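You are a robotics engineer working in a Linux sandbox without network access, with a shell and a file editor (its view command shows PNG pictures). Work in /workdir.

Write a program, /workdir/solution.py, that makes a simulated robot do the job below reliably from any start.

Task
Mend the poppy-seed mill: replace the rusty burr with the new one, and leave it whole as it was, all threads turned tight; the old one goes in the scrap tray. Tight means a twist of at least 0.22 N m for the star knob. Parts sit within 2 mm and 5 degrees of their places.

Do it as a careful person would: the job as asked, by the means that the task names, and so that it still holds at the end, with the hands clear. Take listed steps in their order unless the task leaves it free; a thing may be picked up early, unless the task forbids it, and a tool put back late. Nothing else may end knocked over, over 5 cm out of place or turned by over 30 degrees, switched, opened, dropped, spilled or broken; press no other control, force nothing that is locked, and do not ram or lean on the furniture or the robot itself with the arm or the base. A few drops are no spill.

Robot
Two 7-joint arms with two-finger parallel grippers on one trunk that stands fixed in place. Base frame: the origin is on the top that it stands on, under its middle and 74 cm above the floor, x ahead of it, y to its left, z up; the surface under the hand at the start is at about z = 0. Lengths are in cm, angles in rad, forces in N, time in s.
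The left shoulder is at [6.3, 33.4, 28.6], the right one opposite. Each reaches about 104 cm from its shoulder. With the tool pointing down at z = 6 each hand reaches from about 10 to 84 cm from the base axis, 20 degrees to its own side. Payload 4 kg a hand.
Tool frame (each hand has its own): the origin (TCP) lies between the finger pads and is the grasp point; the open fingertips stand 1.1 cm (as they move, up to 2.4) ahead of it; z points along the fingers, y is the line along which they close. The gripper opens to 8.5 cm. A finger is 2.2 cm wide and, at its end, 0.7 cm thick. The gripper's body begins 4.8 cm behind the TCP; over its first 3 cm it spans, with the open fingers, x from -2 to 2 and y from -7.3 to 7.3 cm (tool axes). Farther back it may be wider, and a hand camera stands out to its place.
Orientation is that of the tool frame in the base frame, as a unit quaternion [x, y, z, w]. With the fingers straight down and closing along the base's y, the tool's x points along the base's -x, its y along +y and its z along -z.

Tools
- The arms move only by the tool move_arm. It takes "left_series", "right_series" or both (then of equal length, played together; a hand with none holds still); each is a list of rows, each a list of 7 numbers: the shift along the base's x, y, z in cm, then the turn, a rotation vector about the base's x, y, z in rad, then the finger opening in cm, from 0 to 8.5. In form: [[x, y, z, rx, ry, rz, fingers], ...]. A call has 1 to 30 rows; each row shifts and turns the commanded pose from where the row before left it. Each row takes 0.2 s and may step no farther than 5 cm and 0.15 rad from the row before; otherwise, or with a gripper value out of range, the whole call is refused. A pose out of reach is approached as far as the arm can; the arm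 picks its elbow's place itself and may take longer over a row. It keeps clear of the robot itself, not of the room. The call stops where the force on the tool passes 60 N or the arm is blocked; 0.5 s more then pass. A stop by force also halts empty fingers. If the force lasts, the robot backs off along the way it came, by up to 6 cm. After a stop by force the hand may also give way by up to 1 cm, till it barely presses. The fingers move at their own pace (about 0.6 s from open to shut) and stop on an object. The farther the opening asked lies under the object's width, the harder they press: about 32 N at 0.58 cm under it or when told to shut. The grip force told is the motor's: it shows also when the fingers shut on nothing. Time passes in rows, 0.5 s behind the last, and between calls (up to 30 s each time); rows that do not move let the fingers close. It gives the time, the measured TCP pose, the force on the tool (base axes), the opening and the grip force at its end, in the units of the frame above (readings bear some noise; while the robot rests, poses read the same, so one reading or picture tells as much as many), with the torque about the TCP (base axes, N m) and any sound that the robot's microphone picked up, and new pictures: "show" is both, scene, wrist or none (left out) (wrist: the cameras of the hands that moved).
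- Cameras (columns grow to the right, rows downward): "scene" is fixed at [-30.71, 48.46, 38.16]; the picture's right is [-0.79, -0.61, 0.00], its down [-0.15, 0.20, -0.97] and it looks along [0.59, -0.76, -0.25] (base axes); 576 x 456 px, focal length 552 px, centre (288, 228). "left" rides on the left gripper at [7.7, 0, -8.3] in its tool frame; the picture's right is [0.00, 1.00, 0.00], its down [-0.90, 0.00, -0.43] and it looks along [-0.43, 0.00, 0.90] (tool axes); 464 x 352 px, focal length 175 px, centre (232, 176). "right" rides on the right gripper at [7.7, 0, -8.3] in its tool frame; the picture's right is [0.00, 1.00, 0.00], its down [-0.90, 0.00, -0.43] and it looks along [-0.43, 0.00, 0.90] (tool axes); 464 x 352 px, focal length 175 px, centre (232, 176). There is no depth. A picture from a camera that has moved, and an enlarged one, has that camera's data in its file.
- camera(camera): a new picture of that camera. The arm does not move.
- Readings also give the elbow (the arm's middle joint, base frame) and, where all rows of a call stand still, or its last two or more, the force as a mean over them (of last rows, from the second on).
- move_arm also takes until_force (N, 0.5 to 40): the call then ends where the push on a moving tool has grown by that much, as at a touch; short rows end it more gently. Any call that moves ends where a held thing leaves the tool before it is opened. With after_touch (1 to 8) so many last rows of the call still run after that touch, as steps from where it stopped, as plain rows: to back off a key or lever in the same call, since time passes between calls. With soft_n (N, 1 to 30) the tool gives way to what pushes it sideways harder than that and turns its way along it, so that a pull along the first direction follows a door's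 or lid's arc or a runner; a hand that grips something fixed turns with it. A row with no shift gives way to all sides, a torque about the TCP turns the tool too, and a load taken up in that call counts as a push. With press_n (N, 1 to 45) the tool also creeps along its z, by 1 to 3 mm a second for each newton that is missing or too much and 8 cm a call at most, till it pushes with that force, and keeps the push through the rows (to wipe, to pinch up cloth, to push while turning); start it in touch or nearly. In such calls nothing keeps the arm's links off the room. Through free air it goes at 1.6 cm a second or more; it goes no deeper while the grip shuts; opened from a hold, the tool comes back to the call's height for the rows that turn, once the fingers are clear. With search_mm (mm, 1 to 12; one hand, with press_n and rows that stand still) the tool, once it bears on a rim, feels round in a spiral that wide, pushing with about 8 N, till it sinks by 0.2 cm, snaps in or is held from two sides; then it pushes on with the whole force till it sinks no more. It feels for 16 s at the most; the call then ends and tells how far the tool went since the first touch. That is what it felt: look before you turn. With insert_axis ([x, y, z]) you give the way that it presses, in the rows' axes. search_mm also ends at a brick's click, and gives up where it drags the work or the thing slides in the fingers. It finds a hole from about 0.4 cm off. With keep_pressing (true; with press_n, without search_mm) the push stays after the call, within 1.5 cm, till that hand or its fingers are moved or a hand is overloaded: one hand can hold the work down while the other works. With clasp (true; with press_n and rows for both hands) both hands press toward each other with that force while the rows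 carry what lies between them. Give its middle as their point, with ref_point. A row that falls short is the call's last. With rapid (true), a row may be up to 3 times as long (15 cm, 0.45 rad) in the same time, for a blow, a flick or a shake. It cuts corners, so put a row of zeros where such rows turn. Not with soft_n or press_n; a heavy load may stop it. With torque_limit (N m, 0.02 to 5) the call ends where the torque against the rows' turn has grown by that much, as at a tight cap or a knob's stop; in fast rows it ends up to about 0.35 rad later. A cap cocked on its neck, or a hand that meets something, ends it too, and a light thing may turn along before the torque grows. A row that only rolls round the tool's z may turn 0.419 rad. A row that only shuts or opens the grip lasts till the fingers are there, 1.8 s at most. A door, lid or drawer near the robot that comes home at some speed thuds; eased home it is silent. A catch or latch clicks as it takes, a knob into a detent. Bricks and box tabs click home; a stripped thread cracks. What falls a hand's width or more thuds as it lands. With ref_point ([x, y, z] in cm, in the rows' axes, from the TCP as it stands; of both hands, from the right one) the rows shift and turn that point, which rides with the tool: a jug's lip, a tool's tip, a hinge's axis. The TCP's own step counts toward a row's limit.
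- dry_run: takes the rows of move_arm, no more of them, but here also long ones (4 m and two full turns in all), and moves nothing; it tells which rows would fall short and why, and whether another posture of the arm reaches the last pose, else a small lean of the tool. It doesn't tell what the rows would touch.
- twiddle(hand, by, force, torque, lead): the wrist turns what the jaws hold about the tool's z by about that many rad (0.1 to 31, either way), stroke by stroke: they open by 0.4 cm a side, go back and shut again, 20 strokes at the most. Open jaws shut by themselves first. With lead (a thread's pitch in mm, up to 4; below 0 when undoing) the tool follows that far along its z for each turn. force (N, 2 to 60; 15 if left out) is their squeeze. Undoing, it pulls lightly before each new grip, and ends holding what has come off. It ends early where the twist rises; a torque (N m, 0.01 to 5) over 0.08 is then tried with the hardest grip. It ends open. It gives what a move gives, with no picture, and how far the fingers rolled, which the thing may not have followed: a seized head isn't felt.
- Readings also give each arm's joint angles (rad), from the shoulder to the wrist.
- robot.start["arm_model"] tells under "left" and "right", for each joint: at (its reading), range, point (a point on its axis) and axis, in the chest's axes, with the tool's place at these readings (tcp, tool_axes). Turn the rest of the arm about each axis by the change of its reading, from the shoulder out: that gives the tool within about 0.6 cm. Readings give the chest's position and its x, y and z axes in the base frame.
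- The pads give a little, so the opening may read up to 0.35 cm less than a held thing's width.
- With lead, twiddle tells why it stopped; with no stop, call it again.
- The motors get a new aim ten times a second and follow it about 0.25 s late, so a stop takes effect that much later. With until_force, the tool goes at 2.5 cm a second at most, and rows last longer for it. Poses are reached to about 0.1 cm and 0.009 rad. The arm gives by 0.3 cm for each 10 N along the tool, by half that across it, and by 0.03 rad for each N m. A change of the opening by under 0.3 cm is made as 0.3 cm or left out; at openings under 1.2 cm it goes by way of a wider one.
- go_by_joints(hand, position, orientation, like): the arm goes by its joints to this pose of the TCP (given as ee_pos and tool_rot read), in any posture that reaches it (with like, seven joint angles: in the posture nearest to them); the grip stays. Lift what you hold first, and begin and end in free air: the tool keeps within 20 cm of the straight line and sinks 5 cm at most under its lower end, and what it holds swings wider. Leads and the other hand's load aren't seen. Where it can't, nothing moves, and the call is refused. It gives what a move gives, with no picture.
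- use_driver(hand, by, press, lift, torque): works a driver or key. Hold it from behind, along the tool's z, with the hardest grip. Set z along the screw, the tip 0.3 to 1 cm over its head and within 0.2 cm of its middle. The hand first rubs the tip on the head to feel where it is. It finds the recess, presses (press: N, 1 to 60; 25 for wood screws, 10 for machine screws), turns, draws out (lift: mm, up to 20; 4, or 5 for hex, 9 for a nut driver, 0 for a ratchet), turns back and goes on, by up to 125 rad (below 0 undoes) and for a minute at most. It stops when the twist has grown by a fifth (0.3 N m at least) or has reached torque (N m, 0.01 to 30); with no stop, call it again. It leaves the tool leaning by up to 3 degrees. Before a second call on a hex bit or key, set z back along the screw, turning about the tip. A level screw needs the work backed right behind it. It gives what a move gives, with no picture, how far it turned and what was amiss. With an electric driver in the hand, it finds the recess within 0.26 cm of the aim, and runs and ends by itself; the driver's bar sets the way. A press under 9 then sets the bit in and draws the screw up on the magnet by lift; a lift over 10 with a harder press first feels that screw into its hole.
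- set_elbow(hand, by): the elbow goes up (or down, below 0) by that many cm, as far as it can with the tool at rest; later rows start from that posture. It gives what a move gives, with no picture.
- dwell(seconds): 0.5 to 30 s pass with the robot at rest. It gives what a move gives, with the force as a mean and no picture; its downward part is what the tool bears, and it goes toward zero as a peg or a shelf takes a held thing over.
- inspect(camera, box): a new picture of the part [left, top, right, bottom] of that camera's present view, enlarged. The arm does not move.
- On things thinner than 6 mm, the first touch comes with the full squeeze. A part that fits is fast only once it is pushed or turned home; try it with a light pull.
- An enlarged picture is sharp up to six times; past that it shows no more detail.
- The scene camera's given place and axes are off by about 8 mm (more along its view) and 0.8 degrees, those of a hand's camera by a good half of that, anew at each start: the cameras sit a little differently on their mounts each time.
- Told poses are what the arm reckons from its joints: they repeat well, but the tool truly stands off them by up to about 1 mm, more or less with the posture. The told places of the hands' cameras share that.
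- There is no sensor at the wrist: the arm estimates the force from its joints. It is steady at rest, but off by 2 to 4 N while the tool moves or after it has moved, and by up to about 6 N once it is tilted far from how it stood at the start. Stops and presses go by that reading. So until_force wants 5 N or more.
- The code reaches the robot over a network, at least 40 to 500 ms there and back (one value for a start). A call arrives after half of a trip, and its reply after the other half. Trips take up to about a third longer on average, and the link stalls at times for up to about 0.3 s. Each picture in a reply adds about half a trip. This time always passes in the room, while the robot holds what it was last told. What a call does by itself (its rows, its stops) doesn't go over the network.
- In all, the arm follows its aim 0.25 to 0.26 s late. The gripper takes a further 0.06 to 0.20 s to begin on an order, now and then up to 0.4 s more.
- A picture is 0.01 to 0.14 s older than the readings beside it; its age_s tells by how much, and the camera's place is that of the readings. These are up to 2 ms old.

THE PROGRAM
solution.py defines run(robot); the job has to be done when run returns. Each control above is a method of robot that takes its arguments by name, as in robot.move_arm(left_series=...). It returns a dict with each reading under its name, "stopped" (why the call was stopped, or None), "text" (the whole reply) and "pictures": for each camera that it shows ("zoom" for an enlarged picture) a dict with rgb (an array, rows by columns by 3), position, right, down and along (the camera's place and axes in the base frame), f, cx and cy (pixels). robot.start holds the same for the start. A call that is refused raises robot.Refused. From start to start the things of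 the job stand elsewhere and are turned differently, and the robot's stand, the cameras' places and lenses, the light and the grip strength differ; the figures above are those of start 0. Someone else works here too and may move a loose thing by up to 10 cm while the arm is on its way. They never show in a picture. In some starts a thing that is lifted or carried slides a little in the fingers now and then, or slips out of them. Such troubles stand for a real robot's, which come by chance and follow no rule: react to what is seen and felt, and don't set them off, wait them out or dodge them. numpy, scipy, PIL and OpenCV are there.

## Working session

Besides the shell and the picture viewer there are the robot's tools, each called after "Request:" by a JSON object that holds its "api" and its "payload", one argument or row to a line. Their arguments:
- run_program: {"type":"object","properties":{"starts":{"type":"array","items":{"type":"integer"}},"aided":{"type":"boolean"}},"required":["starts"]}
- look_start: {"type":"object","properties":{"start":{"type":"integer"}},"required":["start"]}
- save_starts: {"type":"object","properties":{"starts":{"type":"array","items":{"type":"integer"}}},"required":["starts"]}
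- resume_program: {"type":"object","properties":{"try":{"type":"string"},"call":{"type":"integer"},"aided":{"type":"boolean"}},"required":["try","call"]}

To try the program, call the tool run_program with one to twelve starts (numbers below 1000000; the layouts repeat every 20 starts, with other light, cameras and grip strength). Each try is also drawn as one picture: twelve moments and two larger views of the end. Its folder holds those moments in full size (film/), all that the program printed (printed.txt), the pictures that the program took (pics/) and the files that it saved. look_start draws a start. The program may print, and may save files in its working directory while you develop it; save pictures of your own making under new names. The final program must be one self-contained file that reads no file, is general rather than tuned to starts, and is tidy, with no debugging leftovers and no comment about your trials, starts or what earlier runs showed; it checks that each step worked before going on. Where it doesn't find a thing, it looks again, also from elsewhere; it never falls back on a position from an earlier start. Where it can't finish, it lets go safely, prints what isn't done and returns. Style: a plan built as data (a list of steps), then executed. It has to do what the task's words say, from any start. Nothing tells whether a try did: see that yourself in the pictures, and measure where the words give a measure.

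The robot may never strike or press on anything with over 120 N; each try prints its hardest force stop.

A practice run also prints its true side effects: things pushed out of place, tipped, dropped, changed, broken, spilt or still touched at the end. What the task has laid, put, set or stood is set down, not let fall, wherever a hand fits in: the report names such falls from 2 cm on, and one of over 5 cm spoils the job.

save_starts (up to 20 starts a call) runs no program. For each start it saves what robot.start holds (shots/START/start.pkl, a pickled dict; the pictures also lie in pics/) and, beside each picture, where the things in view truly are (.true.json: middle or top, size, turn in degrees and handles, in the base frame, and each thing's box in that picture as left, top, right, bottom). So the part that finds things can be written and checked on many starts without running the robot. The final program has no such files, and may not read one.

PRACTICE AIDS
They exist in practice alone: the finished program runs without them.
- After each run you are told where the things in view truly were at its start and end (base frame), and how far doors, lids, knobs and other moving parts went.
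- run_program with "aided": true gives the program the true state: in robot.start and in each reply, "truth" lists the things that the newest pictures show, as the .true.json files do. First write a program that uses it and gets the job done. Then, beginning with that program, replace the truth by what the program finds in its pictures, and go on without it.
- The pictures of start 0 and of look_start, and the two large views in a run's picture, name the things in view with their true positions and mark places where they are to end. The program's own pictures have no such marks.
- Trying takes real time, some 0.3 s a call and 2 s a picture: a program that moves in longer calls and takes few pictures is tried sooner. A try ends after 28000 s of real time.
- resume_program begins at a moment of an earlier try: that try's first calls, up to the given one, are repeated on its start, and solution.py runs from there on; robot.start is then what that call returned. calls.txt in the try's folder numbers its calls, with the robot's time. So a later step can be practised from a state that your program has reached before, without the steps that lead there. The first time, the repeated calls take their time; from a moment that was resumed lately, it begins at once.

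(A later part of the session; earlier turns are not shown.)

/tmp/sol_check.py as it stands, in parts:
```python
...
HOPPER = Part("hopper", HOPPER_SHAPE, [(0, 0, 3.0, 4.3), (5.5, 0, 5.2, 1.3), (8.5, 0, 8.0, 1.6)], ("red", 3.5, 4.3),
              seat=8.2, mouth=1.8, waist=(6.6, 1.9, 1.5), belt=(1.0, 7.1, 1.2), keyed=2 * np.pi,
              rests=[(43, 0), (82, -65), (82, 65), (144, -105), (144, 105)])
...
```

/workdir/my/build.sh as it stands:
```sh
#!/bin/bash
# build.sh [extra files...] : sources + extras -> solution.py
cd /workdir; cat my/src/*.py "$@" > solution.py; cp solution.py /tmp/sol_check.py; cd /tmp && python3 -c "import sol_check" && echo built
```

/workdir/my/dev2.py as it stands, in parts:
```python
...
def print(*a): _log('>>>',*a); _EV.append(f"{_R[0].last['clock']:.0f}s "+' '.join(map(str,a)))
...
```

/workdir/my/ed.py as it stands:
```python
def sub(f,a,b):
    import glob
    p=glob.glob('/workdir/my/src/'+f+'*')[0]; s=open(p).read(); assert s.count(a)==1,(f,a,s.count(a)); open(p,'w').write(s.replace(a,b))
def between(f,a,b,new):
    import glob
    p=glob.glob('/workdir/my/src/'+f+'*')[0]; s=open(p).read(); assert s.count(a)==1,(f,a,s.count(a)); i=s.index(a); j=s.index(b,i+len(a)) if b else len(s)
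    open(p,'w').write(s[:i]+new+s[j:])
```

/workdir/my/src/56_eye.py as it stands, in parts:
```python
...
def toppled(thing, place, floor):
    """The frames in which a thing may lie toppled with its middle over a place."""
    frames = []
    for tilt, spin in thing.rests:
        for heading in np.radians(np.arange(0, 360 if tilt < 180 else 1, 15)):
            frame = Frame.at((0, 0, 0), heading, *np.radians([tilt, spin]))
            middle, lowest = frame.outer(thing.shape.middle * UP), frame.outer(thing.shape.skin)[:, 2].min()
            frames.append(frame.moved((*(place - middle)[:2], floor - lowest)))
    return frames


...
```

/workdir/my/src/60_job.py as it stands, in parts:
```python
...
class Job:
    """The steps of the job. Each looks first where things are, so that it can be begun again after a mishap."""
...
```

```bash
cd /workdir; python3 - <<'E'
import sys; sys.path.insert(0,'my')
from ed import sub
sub('56','''    frames = []
    for tilt, spin in thing.rests:
        for heading in np.radians(np.arange(0, 360 if tilt < 180 else 1, 15)):
''','''    headings = np.linspace(0, 2 * np.pi, max(24, round(2 * np.pi * thing.shape.reach)), endpoint=False)
    frames = []
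    for tilt, spin in thing.rests:
        for heading in headings if tilt < 180 else headings[:1]:
''')
E
cat > my/exp_askew.py <<'E'


# ================= dev: put the hopper on askew once
_cos=Job.centre_over_spindle; _once=[0]
def _askew(self,part):
    if part is HOPPER and not _once[0]:
        _once[0]=1; keep=dict(self.bench.first_headings); self.bench.first_headings[part.seat]+=np.radians(6); print('askew on purpose')
        try: return _cos(self,part)
        finally: self.bench.first_headings.update(keep)
    return _cos(self,part)
Job.centre_over_spindle=_askew
E
my/build.sh; for n in 3 15:2; do OMP_NUM_THREADS=1 timeout 250 python3 my/fake.py $n 2>&1 | tail -4 & done; wait; my/build.sh my/dev2.py my/exp_askew.py
```

```text
built
3 sim 699 cpu 24 gbj 0 margin 0.18 ('left', 6, 694) [('cal', 'l', 4), ('star k', 30, -11), ('brass ', 33, -18), ('hopper', 49, 19)] ['The mill is mended.']
15:2 sim 752 cpu 37 gbj 1 margin 0.12 ('left', 6, 334) [('cal', 'l', 4), ('star k', 33, 3), ('brass ', 38, 9), ('hopper', 32, -19), ('drop', 'rusty burr', [40.0, 27.0, 0.0], 90)] ['it slipped out of the fingers', 'The mill is mended.']
built
```

Request:
{"api": "run_program", "payload": {
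  "starts": [1015,1007,1006],
  "aided": true
}}

```text
start 1015: the program ran to its end; ended at 1074 s after 316 calls; force stops 0; side effects: none; picture: runs/027_start1015/film.png
truly, at the start (base frame, cm): poppy-seed mill base middle [19.4, -5.6, 8.9], turned -120.0 degrees; new burr middle [41.4, -5.9, 1.4], turned -134.0 degrees; hopper with crank middle [19.7, -8.2, 13.0], turned -85.0 degrees; brass collar middle [19.5, -5.7, 16.4], turned -120.0 degrees; star knob middle [19.4, -5.6, 18.2], turned -120.0 degrees; rusty burr middle [19.4, -5.6, 8.6], turned -120.0 degrees; scrap top [23.2, 16.8, 0.4], turned -93.0 degrees; leaflet middle [61.0, -24.2, 13.3], turned -103.0 degrees; scrap tray middle [23.2, 16.8, 1.1], turned -93.0 degrees
truly, at the end (base frame, cm): poppy-seed mill base middle [19.5, -5.6, 8.9], turned -120.0 degrees; new burr middle [19.4, -5.7, 8.6], turned 178.0 degrees; hopper with crank middle [19.7, -8.2, 13.0], turned -86.0 degrees; brass collar middle [19.4, -5.5, 16.4], turned -124.0 degrees; star knob middle [19.5, -5.6, 18.3], turned -91.0 degrees; rusty burr middle [23.3, 16.9, 1.8], turned -107.0 degrees; scrap top [23.2, 16.8, 0.4], turned -93.0 degrees; red bung middle [30.5, 43.0, 1.3], turned -90.0 degrees; blue bung middle [37.5, 43.0, 1.3], turned -90.0 degrees; yellow bung middle [23.5, 43.0, 1.3], turned -90.0 degrees; yellow airlock cap middle [30.5, 36.0, 0.7], turned -90.0 degrees; red airlock cap middle [37.5, 36.0, 0.7], turned -90.0 degrees; blue airlock cap middle [23.5, 36.0, 0.7], turned -90.0 degrees; yeast trial stand middle [30.5, 64.0, 4.9], turned -90.0 degrees
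454s lay the rusty burr in the scrap tray: it slipped out of the fingers
593s put the hopper back: the hopper has moved
631s askew on purpose
662s put the hopper back: the crank doesn't stand as it did
1074s The mill is mended.

start 1007: the program ran to its end; ended at 982 s after 287 calls; force stops 0; side effects: none; picture: runs/027_start1007/film.png
truly, at the start (base frame, cm): poppy-seed mill base middle [31.7, -2.3, 8.9], turned -77.0 degrees; new burr middle [29.5, -20.5, 1.4], turned 101.0 degrees; hopper with crank middle [33.6, -4.1, 13.0], turned -42.0 degrees; brass collar middle [31.7, -2.3, 16.4], turned -77.0 degrees; star knob middle [31.7, -2.3, 18.2], turned -77.0 degrees; rusty burr middle [31.7, -2.3, 8.6], turned -77.0 degrees; scrap top [18.0, 15.6, 0.4], turned -112.0 degrees; scrap tray middle [18.0, 15.6, 1.1], turned -112.0 degrees; leaflet middle [59.9, -28.0, 13.3], turned -94.0 degrees; red airlock cap middle [37.5, 36.0, 0.7], turned -90.0 degrees; yellow airlock cap middle [30.5, 36.0, 0.7], turned -90.0 degrees
truly, at the end (base frame, cm): poppy-seed mill base middle [31.7, -2.3, 8.9], turned -77.0 degrees; new burr middle [31.7, -2.3, 8.6], turned 102.0 degrees; hopper with crank middle [33.6, -4.1, 13.0], turned -43.0 degrees; brass collar middle [31.7, -2.2, 16.4], turned -15.0 degrees; star knob middle [31.7, -2.3, 18.2], turned -118.0 degrees; rusty burr middle [18.0, 15.6, 1.8], turned -33.0 degrees; scrap top [18.0, 15.6, 0.4], turned -112.0 degrees; red bung middle [30.5, 43.0, 1.3], turned -90.0 degrees; blue bung middle [37.5, 43.0, 1.3], turned -90.0 degrees; yellow bung middle [23.5, 43.0, 1.3], turned -90.0 degrees; yellow airlock cap middle [30.5, 36.0, 0.7], turned -90.0 degrees; red airlock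 cap middle [37.5, 36.0, 0.7], turned -90.0 degrees; blue airlock cap middle [23.5, 36.0, 0.7], turned -90.0 degrees; yeast trial stand middle [30.5, 64.0, 4.9], turned -90.0 degrees
541s askew on purpose
569s put the hopper back: the crank doesn't stand as it did
982s The mill is mended.

start 1006: the program ran to its end; ended at 941 s after 308 calls; force stops 0; side effects: none; picture: runs/027_start1006/film.png
truly, at the start (base frame, cm): poppy-seed mill base middle [20.7, -1.2, 8.9], turned -86.0 degrees; new burr middle [29.6, -17.1, 1.4], turned -82.0 degrees; hopper with crank middle [22.3, -3.3, 13.0], turned -51.0 degrees; brass collar middle [20.7, -1.2, 16.4], turned -86.0 degrees; star knob middle [20.7, -1.2, 18.2], turned -86.0 degrees; rusty burr middle [20.7, -1.2, 8.6], turned -86.0 degrees; scrap top [18.5, 22.4, 0.4], turned -101.0 degrees; leaflet middle [52.0, -27.0, 13.3], turned -102.0 degrees; scrap tray middle [18.5, 22.4, 1.1], turned -101.0 degrees
truly, at the end (base frame, cm): poppy-seed mill base middle [20.7, -1.2, 8.9], turned -86.0 degrees; new burr middle [20.7, -1.3, 8.6], turned -26.0 degrees; hopper with crank middle [22.3, -3.3, 13.0], turned -51.0 degrees; brass collar middle [20.6, -1.3, 16.4], turned -80.0 degrees; star knob middle [20.7, -1.2, 18.2], turned 62.0 degrees; rusty burr middle [18.6, 22.4, 1.8], turned -100.0 degrees; scrap top [18.5, 22.4, 0.4], turned -101.0 degrees; red airlock cap middle [32.5, 41.0, 0.7], turned -90.0 degrees; yellow airlock cap middle [25.5, 41.0, 0.7], turned -90.0 degrees; leaflet middle [52.0, -27.0, 13.3], turned -102.0 degrees
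548s askew on purpose
570s put the hopper back: the crank doesn't stand as it did
941s The mill is mended.
```

```bash
cd /workdir; my/build.sh my/dev2.py my/exp_tor.py
```

```text
built
```

Request:
{"api": "run_program", "payload": {
  "starts": [1101,1104,1106,1110,1112,1115,1118,1119],
  "aided": true
}}

```text
start 1101: the program ran to its end; ended at 1770 s after 571 calls; force stops 0; side effects: pm runner was dropped, not set down; pm burr was dropped, not set down; picture: runs/028_start1101/film.png
truly, at the start (base frame, cm): poppy-seed mill base middle [27.3, -9.5, 8.9], turned -125.0 degrees; new burr middle [11.3, -15.8, 1.4], turned 104.0 degrees; hopper with crank middle [27.3, -12.1, 13.0], turned -90.0 degrees; brass collar middle [27.3, -9.5, 16.4], turned -125.0 degrees; star knob middle [27.3, -9.5, 18.2], turned -125.0 degrees; rusty burr middle [27.2, -9.5, 8.6], turned -125.0 degrees; scrap top [31.8, 12.4, 0.4], turned -52.0 degrees; scrap tray middle [31.8, 12.4, 1.1], turned -52.0 degrees
truly, at the end (base frame, cm): poppy-seed mill base middle [27.3, -9.5, 8.9], turned -125.0 degrees; new burr middle [44.2, -2.8, 1.4], turned 138.0 degrees; hopper with crank middle [49.7, 18.4, 4.8], turned -72.0 degrees; brass collar middle [57.6, 2.4, 0.6], turned 109.0 degrees; star knob middle [48.0, 9.9, 1.3], turned 0.0 degrees; rusty burr middle [27.3, -9.5, 8.6], turned -125.0 degrees; leaflet middle [52.7, -38.6, 13.3], turned -84.0 degrees
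217s OK new burr 92s tilts 133>0 true 0 mishaps 0 
486s OK new burr 228s tilts 178>133>0 true 0 mishaps 2 
836s OK star knob 72s tilts 90 true 0 mishaps 0 
1135s OK star knob 260s tilts 180>179>55 true 0 mishaps 2 
1759s OK hopper 106s tilts 43 true 0 mishaps 0 
1770s The mill is mended.

start 1104: the program ran to its end; ended at 3163 s after 918 calls; force stops 0; side effects: pm runner was dropped, not set down; pm burr was dropped, not set down; picture: runs/028_start1104/film.png
truly, at the start (base frame, cm): poppy-seed mill base middle [31.8, -5.7, 8.9], turned -93.0 degrees; new burr middle [28.9, -20.2, 1.4], turned -7.0 degrees; hopper with crank middle [33.2, -7.9, 13.0], turned -58.0 degrees; brass collar middle [31.8, -5.7, 16.4], turned -93.0 degrees; star knob middle [31.8, -5.7, 18.2], turned -93.0 degrees; rusty burr middle [31.8, -5.7, 8.6], turned -93.0 degrees; scrap top [25.8, 13.8, 0.4], turned -71.0 degrees; scrap tray middle [25.8, 13.8, 1.1], turned -71.0 degrees; red airlock cap middle [37.5, 31.0, 0.7], turned -90.0 degrees; yellow airlock cap middle [30.5, 31.0, 0.7], turned -90.0 degrees; blue airlock cap middle [23.5, 31.0, 0.7], turned -90.0 degrees; blue bung middle [37.5, 38.0, 1.3], turned -90.0 degrees; red bung middle [30.5, 38.0, 1.3], turned -90.0 degrees
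truly, at the end (base frame, cm): poppy-seed mill base middle [31.8, -5.7, 8.9], turned -93.0 degrees; new burr middle [48.4, 1.1, 1.4], turned -16.0 degrees; hopper with crank middle [36.8, -27.8, 4.8], turned 1.0 degrees; brass collar middle [51.0, 13.2, 0.6], turned -37.0 degrees; star knob middle [42.9, 11.9, 1.3], turned 135.0 degrees; rusty burr middle [31.8, -5.7, 8.6], turned -92.0 degrees; scrap top [25.7, 13.8, 0.4], turned -71.0 degrees; red bung middle [30.5, 38.0, 1.3], turned -90.0 degrees; blue bung middle [37.5, 38.0, 1.3], turned -90.0 degrees; yellow bung middle [23.5, 38.0, 1.3], turned -90.0 degrees; yeast trial stand middle [30.5, 59.0, 4.9], turned -90.0 degrees; yellow airlock cap middle [30.5, 31.0, 0.7], turned -90.0 degrees; red airlock cap middle [37.5, 31.0, 0.7], turned -90.0 degrees; blue airlock cap middle [23.5, 31.0, 0.7], turned -90.0 degrees; leaflet middle [62.0, -33.5, 13.3], turned -107.0 degrees
194s OK new burr 91s tilts 134>0 true 0 mishaps 1 
675s OK new burr 430s tilts 178>135>134>177>132>0 true 0 mishaps 5 
1281s OK star knob 322s tilts 179>91>57 true 0 mishaps 2 
1665s OK star knob 343s tilts 180>91>56 true 0 mishaps 2 
2006s OK brass collar 139s tilts 87>90>0 true 0 mishaps 1 
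2121s OK brass collar 76s tilts 94 true 180 mishaps 0 
2936s OK hopper 700s tilts 144>144>83>83>83>82>0 true 0 mishaps 6 
3147s OK hopper 168s tilts 82>0 true 0 mishaps 0 
3163s The mill is mended.

start 1106: the program ran to its end; ended at 2911 s after 834 calls; force stops 0; side effects: pm burr was dropped, not set down; pm runner was dropped, not set down; picture: runs/028_start1106/film.png
truly, at the start (base frame, cm): poppy-seed mill base middle [20.7, -1.2, 8.9], turned -86.0 degrees; new burr middle [29.6, -17.1, 1.4], turned -82.0 degrees; hopper with crank middle [22.3, -3.3, 13.0], turned -51.0 degrees; brass collar middle [20.7, -1.2, 16.4], turned -86.0 degrees; star knob middle [20.7, -1.2, 18.2], turned -86.0 degrees; rusty burr middle [20.7, -1.2, 8.6], turned -86.0 degrees; scrap top [18.5, 22.4, 0.4], turned -101.0 degrees; leaflet middle [52.0, -27.0, 13.3], turned -102.0 degrees
truly, at the end (base frame, cm): poppy-seed mill base middle [20.7, -1.2, 8.9], turned -85.0 degrees; new burr middle [39.5, 17.6, 1.9], turned -180.0 degrees; hopper with crank middle [37.9, 4.3, 4.8], turned 71.0 degrees; brass collar middle [31.6, 10.3, 0.6], turned -117.0 degrees; star knob middle [31.3, 13.9, 1.3], turned -124.0 degrees; rusty burr middle [20.7, -1.2, 8.6], turned -85.0 degrees; scrap top [18.5, 22.4, 0.4], turned -101.0 degrees; blue bung middle [32.5, 48.0, 1.3], turned -90.0 degrees; red bung middle [25.5, 48.0, 1.3], turned -90.0 degrees; red airlock cap middle [32.5, 41.0, 0.7], turned -90.0 degrees; yellow airlock cap middle [25.5, 41.0, 0.7], turned -90.0 degrees; yellow bung middle [18.5, 48.0, 1.3], turned -90.0 degrees; leaflet middle [52.0, -27.0, 13.3], turned -102.0 degrees; blue airlock cap middle [18.5, 41.0, 0.7], turned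 -90.0 degrees; yeast trial stand middle [25.5, 69.0, 4.9], turned -90.0 degrees
951s FAIL new burr 773s tilts 178>180>178>178>179>178>179>178>178>178>132 true 134 mishaps 10  the new burr doesn't stand on the table
1866s OK star knob 620s tilts 179>179>178>54>60 true 0 mishaps 4 
2031s OK star knob 125s tilts 55 true 0 mishaps 0 
2387s FAIL brass collar 283s tilts 86 true 180 mishaps 10 T: neither hand finds a way
2590s OK hopper 132s tilts 44 true 0 mishaps 0 
2904s OK hopper 132s tilts 43 true 0 mishaps 0 
2911s The mill is mended.

start 1110: the program ran to its end; ended at 3565 s after 735 calls; force stops 0; side effects: pm burr was dropped, not set down; pm runner was dropped, not set down; picture: runs/028_start1110/film.png
truly, at the start (base frame, cm): poppy-seed mill base middle [20.9, -5.5, 8.9], turned -57.0 degrees; new burr middle [29.2, -28.3, 1.4], turned -173.0 degrees; hopper with crank middle [23.3, -6.5, 13.0], turned -22.0 degrees; brass collar middle [20.9, -5.5, 16.4], turned -57.0 degrees; star knob middle [20.9, -5.5, 18.2], turned -57.0 degrees; rusty burr middle [20.9, -5.5, 8.6], turned -57.0 degrees; scrap top [23.9, 13.4, 0.4], turned -90.0 degrees; leaflet middle [46.7, -16.4, 13.3], turned -90.0 degrees; scrap tray middle [23.9, 13.4, 1.1], turned -90.0 degrees
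truly, at the end (base frame, cm): poppy-seed mill base middle [20.9, -5.5, 8.9], turned -57.0 degrees; new burr middle [39.9, 19.2, 1.4], turned 52.0 degrees; hopper with crank middle [26.9, -29.9, 4.8], turned -148.0 degrees; brass collar middle [35.0, -12.6, 1.2], turned 80.0 degrees; star knob middle [52.0, 23.9, 1.3], turned -105.0 degrees; rusty burr middle [20.9, -5.5, 8.6], turned -57.0 degrees; scrap top [23.0, 13.4, 0.4], turned -91.0 degrees; red bung middle [30.5, 43.0, 1.3], turned -90.0 degrees; blue bung middle [37.5, 43.0, 1.3], turned -90.0 degrees; yellow bung middle [23.5, 43.0, 1.3], turned -90.0 degrees; yellow airlock cap middle [30.5, 36.0, 0.7], turned -90.0 degrees; red airlock cap middle [37.5, 36.0, 0.7], turned -90.0 degrees; blue airlock cap middle [23.5, 36.0, 0.7], turned -90.0 degrees; yeast trial stand middle [30.5, 64.0, 4.9], turned -90.0 degrees
432s OK new burr 289s tilts 179>179>132>0 true 0 mishaps 2 
571s OK new burr 81s tilts 132>0 true 0 mishaps 0 
1036s OK star knob 165s tilts 60 true 0 mishaps 0 
1357s OK star knob 280s tilts 180>60 true 0 mishaps 1 
1704s FAIL brass collar 264s tilts 89 true 90 mishaps 10 T: neither hand finds a way
2007s OK hopper 171s tilts 44 true 0 mishaps 0 
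3545s OK hopper 1504s tilts 144>84>0>84>0 true 0 mishaps 3 
3564s The mill is mended.

start 1112: the program ran to its end; ended at 4487 s after 868 calls; force stops 0; side effects: pm runner on the floor; pm runner was dropped, not set down; pm burr was dropped, not set down; picture: runs/028_start1112/film.png
truly, at the start (base frame, cm): poppy-seed mill base middle [20.2, 3.7, 8.9], turned 97.0 degrees; new burr middle [0.3, -14.2, 1.4], turned 123.0 degrees; hopper with crank middle [18.4, 5.7, 13.0], turned 132.0 degrees; brass collar middle [20.2, 3.8, 16.4], turned 97.0 degrees; star knob middle [20.2, 3.7, 18.2], turned 97.0 degrees; rusty burr middle [20.2, 3.7, 8.6], turned 97.0 degrees; scrap top [13.5, -22.9, 0.4], turned 123.0 degrees; blue airlock cap middle [40.7, -31.5, 0.7], turned 135.0 degrees
truly, at the end (base frame, cm): poppy-seed mill base middle [20.2, 3.7, 8.9], turned 97.0 degrees; new burr middle [37.0, 0.1, 1.4], turned -129.0 degrees; hopper with crank middle [112.7, 10.3, -70.9], turned 124.0 degrees; brass collar middle [35.4, -11.5, 0.6], turned 21.0 degrees; star knob middle [27.8, -10.0, 1.3], turned -160.0 degrees; rusty burr middle [20.2, 3.7, 8.6], turned 97.0 degrees; scrap top [13.4, -22.9, 0.4], turned 123.0 degrees; blue bung middle [35.7, -46.3, 1.3], turned 135.0 degrees; red airlock cap middle [30.8, -41.4, 0.7], turned 135.0 degrees; red bung middle [40.7, -41.4, 1.3], turned 135.0 degrees; yellow airlock cap middle [35.7, -36.4, 0.7], turned 135.0 degrees; yellow bung middle [45.6, -36.4, 1.3], turned 135.0 degrees; blue airlock cap middle [40.7, -31.5, 0.7], turned 135.0 degrees
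251s OK new burr 125s tilts 133>0 true 0 mishaps 1 
607s OK new burr 247s tilts 179>133>0 true 0 mishaps 2 
1062s OK star knob 159s tilts 60 true 0 mishaps 0 
1284s OK star knob 180s tilts 59 true 0 mishaps 0 
1503s OK brass collar 72s tilts 91 true 180 mishaps 0 
1662s OK brass collar 116s tilts 90>0 true 180 mishaps 0 
2163s OK hopper 380s tilts 144>144>82 true 0 mishaps 2 
4473s FAIL hopper 2269s tilts 0>0>0>0>0>0>0>0>0>0 true 82 mishaps 10  the hopper doesn't show where it should
4487s The mill is mended.

start 1115: the program ran to its end; ended at 2920 s after 757 calls; force stops 0; side effects: pm runner was dropped, not set down; picture: runs/028_start1115/film.png
truly, at the start (base frame, cm): poppy-seed mill base middle [19.4, -5.6, 8.9], turned -120.0 degrees; new burr middle [41.4, -5.9, 1.4], turned -134.0 degrees; hopper with crank middle [19.7, -8.2, 13.0], turned -85.0 degrees; brass collar middle [19.5, -5.7, 16.4], turned -120.0 degrees; star knob middle [19.4, -5.6, 18.2], turned -120.0 degrees; rusty burr middle [19.4, -5.6, 8.6], turned -120.0 degrees; scrap top [23.2, 16.8, 0.4], turned -93.0 degrees; leaflet middle [61.0, -24.2, 13.3], turned -103.0 degrees; scrap tray middle [23.2, 16.8, 1.1], turned -93.0 degrees
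truly, at the end (base frame, cm): 
373s OK new burr 146s tilts 132>0 true 0 mishaps 1 
589s OK new burr 175s tilts 179>133>0 true 0 mishaps 1 
1188s OK star knob 305s tilts 91>0 true 0 mishaps 0 
1322s OK star knob 88s tilts 90 true 0 mishaps 0 
1576s OK brass collar 86s tilts 89 true 0 mishaps 0 
2243s OK hopper 503s tilts 83>83>83 true 46 mishaps 2 
2900s OK hopper 469s tilts 144>83 true 46 mishaps 1 
2920s The mill is mended.

start 1118: the program ran to its end; ended at 7536 s after 1183 calls; force stops 0; side effects: pm runner on the floor; pm burr was dropped, not set down; pm runner was dropped, not set down; picture: runs/028_start1118/film.png
truly, at the start (base frame, cm): poppy-seed mill base middle [23.6, -6.0, 8.9], turned -102.0 degrees; hopper with crank middle [24.7, -8.4, 13.0], turned -67.0 degrees; brass collar middle [23.6, -6.0, 16.4], turned -102.0 degrees; star knob middle [23.6, -6.0, 18.2], turned -102.0 degrees; rusty burr middle [23.6, -6.0, 8.6], turned -102.0 degrees; scrap top [20.0, 14.0, 0.4], turned -86.0 degrees; leaflet middle [47.0, -22.4, 13.3], turned -89.0 degrees
truly, at the end (base frame, cm): poppy-seed mill base middle [23.6, -6.0, 8.9], turned -102.0 degrees; new burr middle [35.0, 15.1, 1.4], turned -18.0 degrees; brass collar middle [41.9, 25.0, 0.6], turned -101.0 degrees; star knob middle [47.0, 19.0, 1.3], turned 105.0 degrees; rusty burr middle [23.6, -6.0, 8.6], turned -102.0 degrees; scrap top [19.8, 14.0, 0.4], turned -88.0 degrees; red bung middle [25.5, 43.0, 1.3], turned -90.0 degrees; red airlock cap middle [32.5, 36.0, 0.7], turned -90.0 degrees; yellow airlock cap middle [25.5, 36.0, 0.7], turned -90.0 degrees; yellow bung middle [18.5, 43.0, 1.3], turned -90.0 degrees; leaflet middle [47.2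, -22.6, 13.3], turned -89.0 degrees; blue airlock cap middle [18.5, 36.0, 0.7], turned -90.0 degrees
truly, parts that move: stand mixer beater turns from 0 (shut) to 180 (open) degrees: 0 at the start, 0 to 0 on the way, 0 at the end
654s OK new burr 513s tilts 178>179>178>132>178>133>0 true 0 mishaps 5 
875s OK new burr 83s tilts 133>0 true 0 mishaps 0 
1318s OK star knob 167s tilts 57 true 0 mishaps 0 
1441s OK star knob 80s tilts 55 true 0 mishaps 0 
1671s OK brass collar 96s tilts 90>0 true 180 mishaps 0 
1872s OK brass collar 159s tilts 89>89 true 0 mishaps 1 
7523s FAIL hopper 5402s tilts 0>0>46>0>42>0>0>0>0>0 true 144 mishaps 10  the hopper doesn't show where it should
7536s The mill is mended.

start 1119: the program ran to its end; ended at 2203 s after 755 calls; force stops 0; side effects: pm runner was dropped, not set down; pm burr was dropped, not set down; picture: runs/028_start1119/film.png
truly, at the start (base frame, cm): poppy-seed mill base middle [22.4, -2.6, 8.9], turned -105.0 degrees; new burr middle [32.8, -20.3, 1.4], turned -18.0 degrees; hopper with crank middle [23.3, -5.0, 13.0], turned -70.0 degrees; brass collar middle [22.4, -2.6, 16.4], turned -105.0 degrees; star knob middle [22.4, -2.6, 18.2], turned -105.0 degrees; rusty burr middle [22.4, -2.6, 8.6], turned -105.0 degrees; scrap top [30.9, 14.9, 0.4], turned -98.0 degrees; leaflet middle [56.8, -17.5, 13.3], turned -84.0 degrees; scrap tray middle [30.9, 14.9, 1.1], turned -98.0 degrees
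truly, at the end (base frame, cm): poppy-seed mill base middle [22.4, -2.6, 8.9], turned -105.0 degrees; new burr middle [30.6, -17.0, 1.4], turned 151.0 degrees; hopper with crank middle [71.3, 15.6, 4.2], turned -29.0 degrees; brass collar middle [46.0, 20.1, 0.6], turned -140.0 degrees; star knob middle [35.0, -5.1, 1.3], turned -166.0 degrees; rusty burr middle [22.4, -2.6, 8.6], turned -105.0 degrees; scrap top [30.7, 14.9, 0.4], turned -98.0 degrees; red bung middle [30.5, 43.0, 1.3], turned -90.0 degrees; blue bung middle [37.5, 43.0, 1.3], turned -90.0 degrees; yellow bung middle [23.5, 43.0, 1.3], turned -90.0 degrees; yellow airlock cap middle [30.5, 36.0, 0.7], turned -90.0 degrees; red airlock cap middle [37.5, 36.0, 0.7], turned -90.0 degrees; blue airlock cap middle [23.5, 36.0, 0.7], turned -90.0 degrees; yeast trial stand middle [30.5, 64.0, 4.9], turned -90.0 degrees
555s OK new burr 445s tilts 178>179>134>134>133>0 true 0 mishaps 5 
860s OK new burr 264s tilts 178>178>133>0 true 0 mishaps 2 
1427s OK star knob 292s tilts 89>57 true 0 mishaps 1 
1608s OK star knob 146s tilts 57 true 0 mishaps 0 
1746s OK brass collar 69s tilts 91 true 0 mishaps 0 
1909s OK brass collar 78s tilts 90>0 true 180 mishaps 0 
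2198s FAIL hopper 139s tilts 43 true 43 mishaps 10 T: neither hand finds a way
2203s The mill is mended.
```

```bash
cd /workdir; my/build.sh; cp solution.py my/old/solution_029.py; rm -rf my/old/src_029; cp -r my/src my/old/src_029; diff my/old/solution_026.py solution.py; awk 'length>120' solution.py | wc -l; grep -nE "dev|torture|askew on|pickle|open\(" solution.py
```

```text
built
811a812,817
> def handle_in_sight(view, body, frame):
>     """The discount on a fit that has a handle out of sight, where nothing can belie it."""
>     handle = body[0][0].handle
>     return 0.8 + 0.2 * view.shows(frame.outer(np.concatenate(handle))).mean() if handle else 1.0
> 
> 
814,815c820,821
<     scores = np.array([edge_score(view, body, guess, shifts, 0.06) + 0.3 * colour_score(view, body, guess, shifts)
<                        for guess in guesses])
---
>     scores = np.array([(edge_score(view, body, guess, shifts, 0.06) + 0.3 * colour_score(view, body, guess, shifts))
>                        * handle_in_sight(view, body, guess) for guess in guesses])
821c827,828
<         fits.append((frame, quality * min(1.0, 0.3 + 1.4 * colour_score(view, body, frame, np.zeros((1, 3)))[0])))
---
>         coloured = min(1.0, 0.3 + 1.4 * colour_score(view, body, frame, np.zeros((1, 3)))[0])
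>         fits.append((frame, quality * coloured * handle_in_sight(view, body, frame)))
912c919
<         self.first_headings = {}  # for each seat on the mill, how the part first seen there was turned
---
>         self.first_headings = {}  # for each seat on the mill, how the part first measured there was turned
947a955,958
>     def due_heading(self, part):
>         """How a part is to be turned on the mill."""
>         return self.frame(MILL).heading + self.first_headings.get(part.seat, 0.0)
> 
1046,1047c1057,1058
<     """A frame turned about the vertical in steps of 10 degrees, through all that looks different."""
<     return [frame.moved(0, angle * UP) for angle in np.arange(0, period - 0.01, np.pi / 18)] or [frame]
---
>     """A frame turned about the vertical in steps of 5 degrees, through all that looks different."""
>     return [frame.moved(0, angle * UP) for angle in np.arange(0, period - 0.01, np.pi / 36)] or [frame]
1051a1063
>     headings = np.linspace(0, 2 * np.pi, max(24, round(2 * np.pi * thing.shape.reach)), endpoint=False)
1054c1066
<         for heading in np.radians(np.arange(0, 360 if tilt < 180 else 1, 15)):
---
>         for heading in headings if tilt < 180 else headings[:1]:
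1203c1215
<         if sighting.carrier is MILL:
---
>         if sighting.carrier is MILL and self.calibrated:
1385a1398
> ASKEW = np.radians(3.5)  # a crank that is turned by more than this from its place is put on again
1526,1527c1539
<         on_mill = self.bench.frame(MILL).heading + self.bench.first_headings.get(part.seat, 0.0)
<         return near + wrap(on_mill - in_hand - near, part.keyed)
---
>         return near + wrap(self.bench.due_heading(part) - in_hand - near, part.keyed)
1772a1785,1786
>         if part is HOPPER and abs(wrap(self.bench.frame(part).heading - self.bench.due_heading(part))) > ASKEW:
>             raise Trouble("the crank doesn't stand as it did")
0
```

```bash
cd /workdir; grep -nE ">>> (OK|FAIL) hopper" runs/028_start1115/log.txt | cut -c1-120; for n in $(grep -nE ">>> OK hopper" runs/028_start1115/log.txt | cut -d: -f1); do echo "--- before line $n"; head -n $n runs/028_start1115/log.txt | grep -E "^    S[0-9]+ .* hopper|>>>" | tail -4 | cut -c1-190; done; uptime
```

```text
1410:>>> OK hopper 503s tilts 83>83>83 true 46 mishaps 2 
1741:>>> OK hopper 469s tilts 144>83 true 46 mishaps 1 
--- before line 1410
    S405 p238 hopper loose g1 merit 0.80 at [44.05, 5.43, 3.56] tilt 82.5  0.5s
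    S406 p239 hopper hand g1 merit 0.90 at [50.06, 18.18, 7.86] tilt 15.9  0.4s
    S407 p240 hopper loose g1 merit 0.90 at [50.06, 17.86, -0.01] tilt 0.0  0.5s
>>> OK hopper 503s tilts 83>83>83 true 46 mishaps 2 
--- before line 1741
    S487 p291 hopper mill g72 merit 0.00 at [19.47, -5.6, 8.2] tilt 0.0  0.2s
    S488 p293 hopper loose g72 merit 0.79 at [47.45, 6.18, -0.01] tilt 0.0  4.3s
    S489 p293 hopper loose g72 merit 0.79 at [47.45, 6.18, -0.01] tilt 0.0  2.8s
>>> OK hopper 469s tilts 144>83 true 46 mishaps 1 
 03:27:24 up 21:53,  0 users,  load average: 0.00, 0.00, 0.07
```

Request:
{"api": "run_program", "payload": {
  "starts": [1215,1207]
}}

```text
start 1215: the program ran to its end; ended at 871 s after 282 calls; force stops 0; side effects: none; picture: runs/029_start1215/film.png
truly, at the start (base frame, cm): poppy-seed mill base middle [19.5, -5.6, 8.9], turned -120.0 degrees; new burr middle [41.4, -5.9, 1.4], turned -134.0 degrees; hopper with crank middle [19.7, -8.2, 13.0], turned -85.0 degrees; brass collar middle [19.5, -5.6, 16.4], turned -120.0 degrees; star knob middle [19.5, -5.6, 18.2], turned -120.0 degrees; rusty burr middle [19.4, -5.6, 8.6], turned -120.0 degrees; scrap top [23.1, 16.8, 0.4], turned -93.0 degrees; leaflet middle [61.0, -24.1, 13.3], turned -103.0 degrees; scrap tray middle [23.1, 16.8, 1.1], turned -93.0 degrees
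truly, at the end (base frame, cm): poppy-seed mill base middle [19.4, -5.6, 8.9], turned -120.0 degrees; new burr middle [19.5, -5.7, 8.6], turned 60.0 degrees; hopper with crank middle [19.7, -8.2, 13.0], turned -86.0 degrees; brass collar middle [19.5, -5.5, 16.4], turned -121.0 degrees; star knob middle [19.4, -5.6, 18.2], turned -125.0 degrees; rusty burr middle [23.0, 16.8, 1.8], turned -89.0 degrees; scrap top [23.1, 16.8, 0.4], turned -93.0 degrees; red bung middle [30.5, 43.0, 1.3], turned -90.0 degrees; yeast trial stand middle [30.5, 64.0, 4.9], turned -90.0 degrees
seat the new burr: it slipped out of the fingers
The mill is mended.

start 1207: the program ran to its end; ended at 831 s after 255 calls; force stops 0; side effects: none; picture: runs/029_start1207/film.png
truly, at the start (base frame, cm): poppy-seed mill base middle [31.7, -2.3, 8.9], turned -77.0 degrees; new burr middle [29.5, -20.5, 1.4], turned 101.0 degrees; hopper with crank middle [33.6, -4.1, 13.0], turned -42.0 degrees; brass collar middle [31.7, -2.3, 16.4], turned -77.0 degrees; star knob middle [31.7, -2.3, 18.2], turned -77.0 degrees; rusty burr middle [31.7, -2.3, 8.6], turned -77.0 degrees; scrap top [18.0, 15.6, 0.4], turned -112.0 degrees; leaflet middle [59.9, -28.0, 13.3], turned -94.0 degrees
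truly, at the end (base frame, cm): poppy-seed mill base middle [31.7, -2.3, 8.9], turned -77.0 degrees; new burr middle [31.7, -2.3, 8.6], turned 101.0 degrees; hopper with crank middle [33.6, -4.1, 13.0], turned -42.0 degrees; brass collar middle [31.6, -2.3, 16.4], turned -18.0 degrees; star knob middle [31.7, -2.3, 18.2], turned -64.0 degrees; rusty burr middle [18.1, 15.5, 1.8], turned -92.0 degrees; scrap top [18.0, 15.6, 0.4], turned -112.0 degrees; blue bung middle [37.5, 43.0, 1.3], turned -90.0 degrees; yellow airlock cap middle [30.5, 36.0, 0.7], turned -90.0 degrees; red airlock cap middle [37.5, 36.0, 0.7], turned -90.0 degrees; yeast trial stand middle [30.5, 64.0, 4.9], turned -90.0 degrees
The mill is mended.
```

```bash
cd /workdir; stat -c '%y %n' solution.py runs/029_start1215/film.png runs/029_start1207/film.png | cut -c12-19,36-; for d in runs/029_start1215 runs/026_start924 runs/026_start938; do find $d -type f -printf '%TT\n' | cut -c1-8 | sort | sed -n '1p;$p' | tr '\n' ' '; echo $d; done; stat -c '%y %n' my/old/solution_026.py runs/026_start9*/film.png | cut -c12-19,36-; cmp solution.py my/old/solution_029.py && echo same
```

```text
03:27:23 solution.py
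00:00:00 runs/029_start1215/film.png
00:00:00 runs/029_start1207/film.png
00:00:00 03:56:07 runs/029_start1215
00:00:00 20:17:28 runs/026_start924
00:00:00 20:17:07 runs/026_start938
20:20:23 my/old/solution_026.py
00:00:00 runs/026_start924/film.png
00:00:00 runs/026_start925/film.png
00:00:00 runs/026_start926/film.png
00:00:00 runs/026_start927/film.png
00:00:00 runs/026_start928/film.png
00:00:00 runs/026_start929/film.png
00:00:00 runs/026_start930/film.png
00:00:00 runs/026_start931/film.png
00:00:00 runs/026_start932/film.png
00:00:00 runs/026_start933/film.png
00:00:00 runs/026_start934/film.png
00:00:00 runs/026_start938/film.png
same
```

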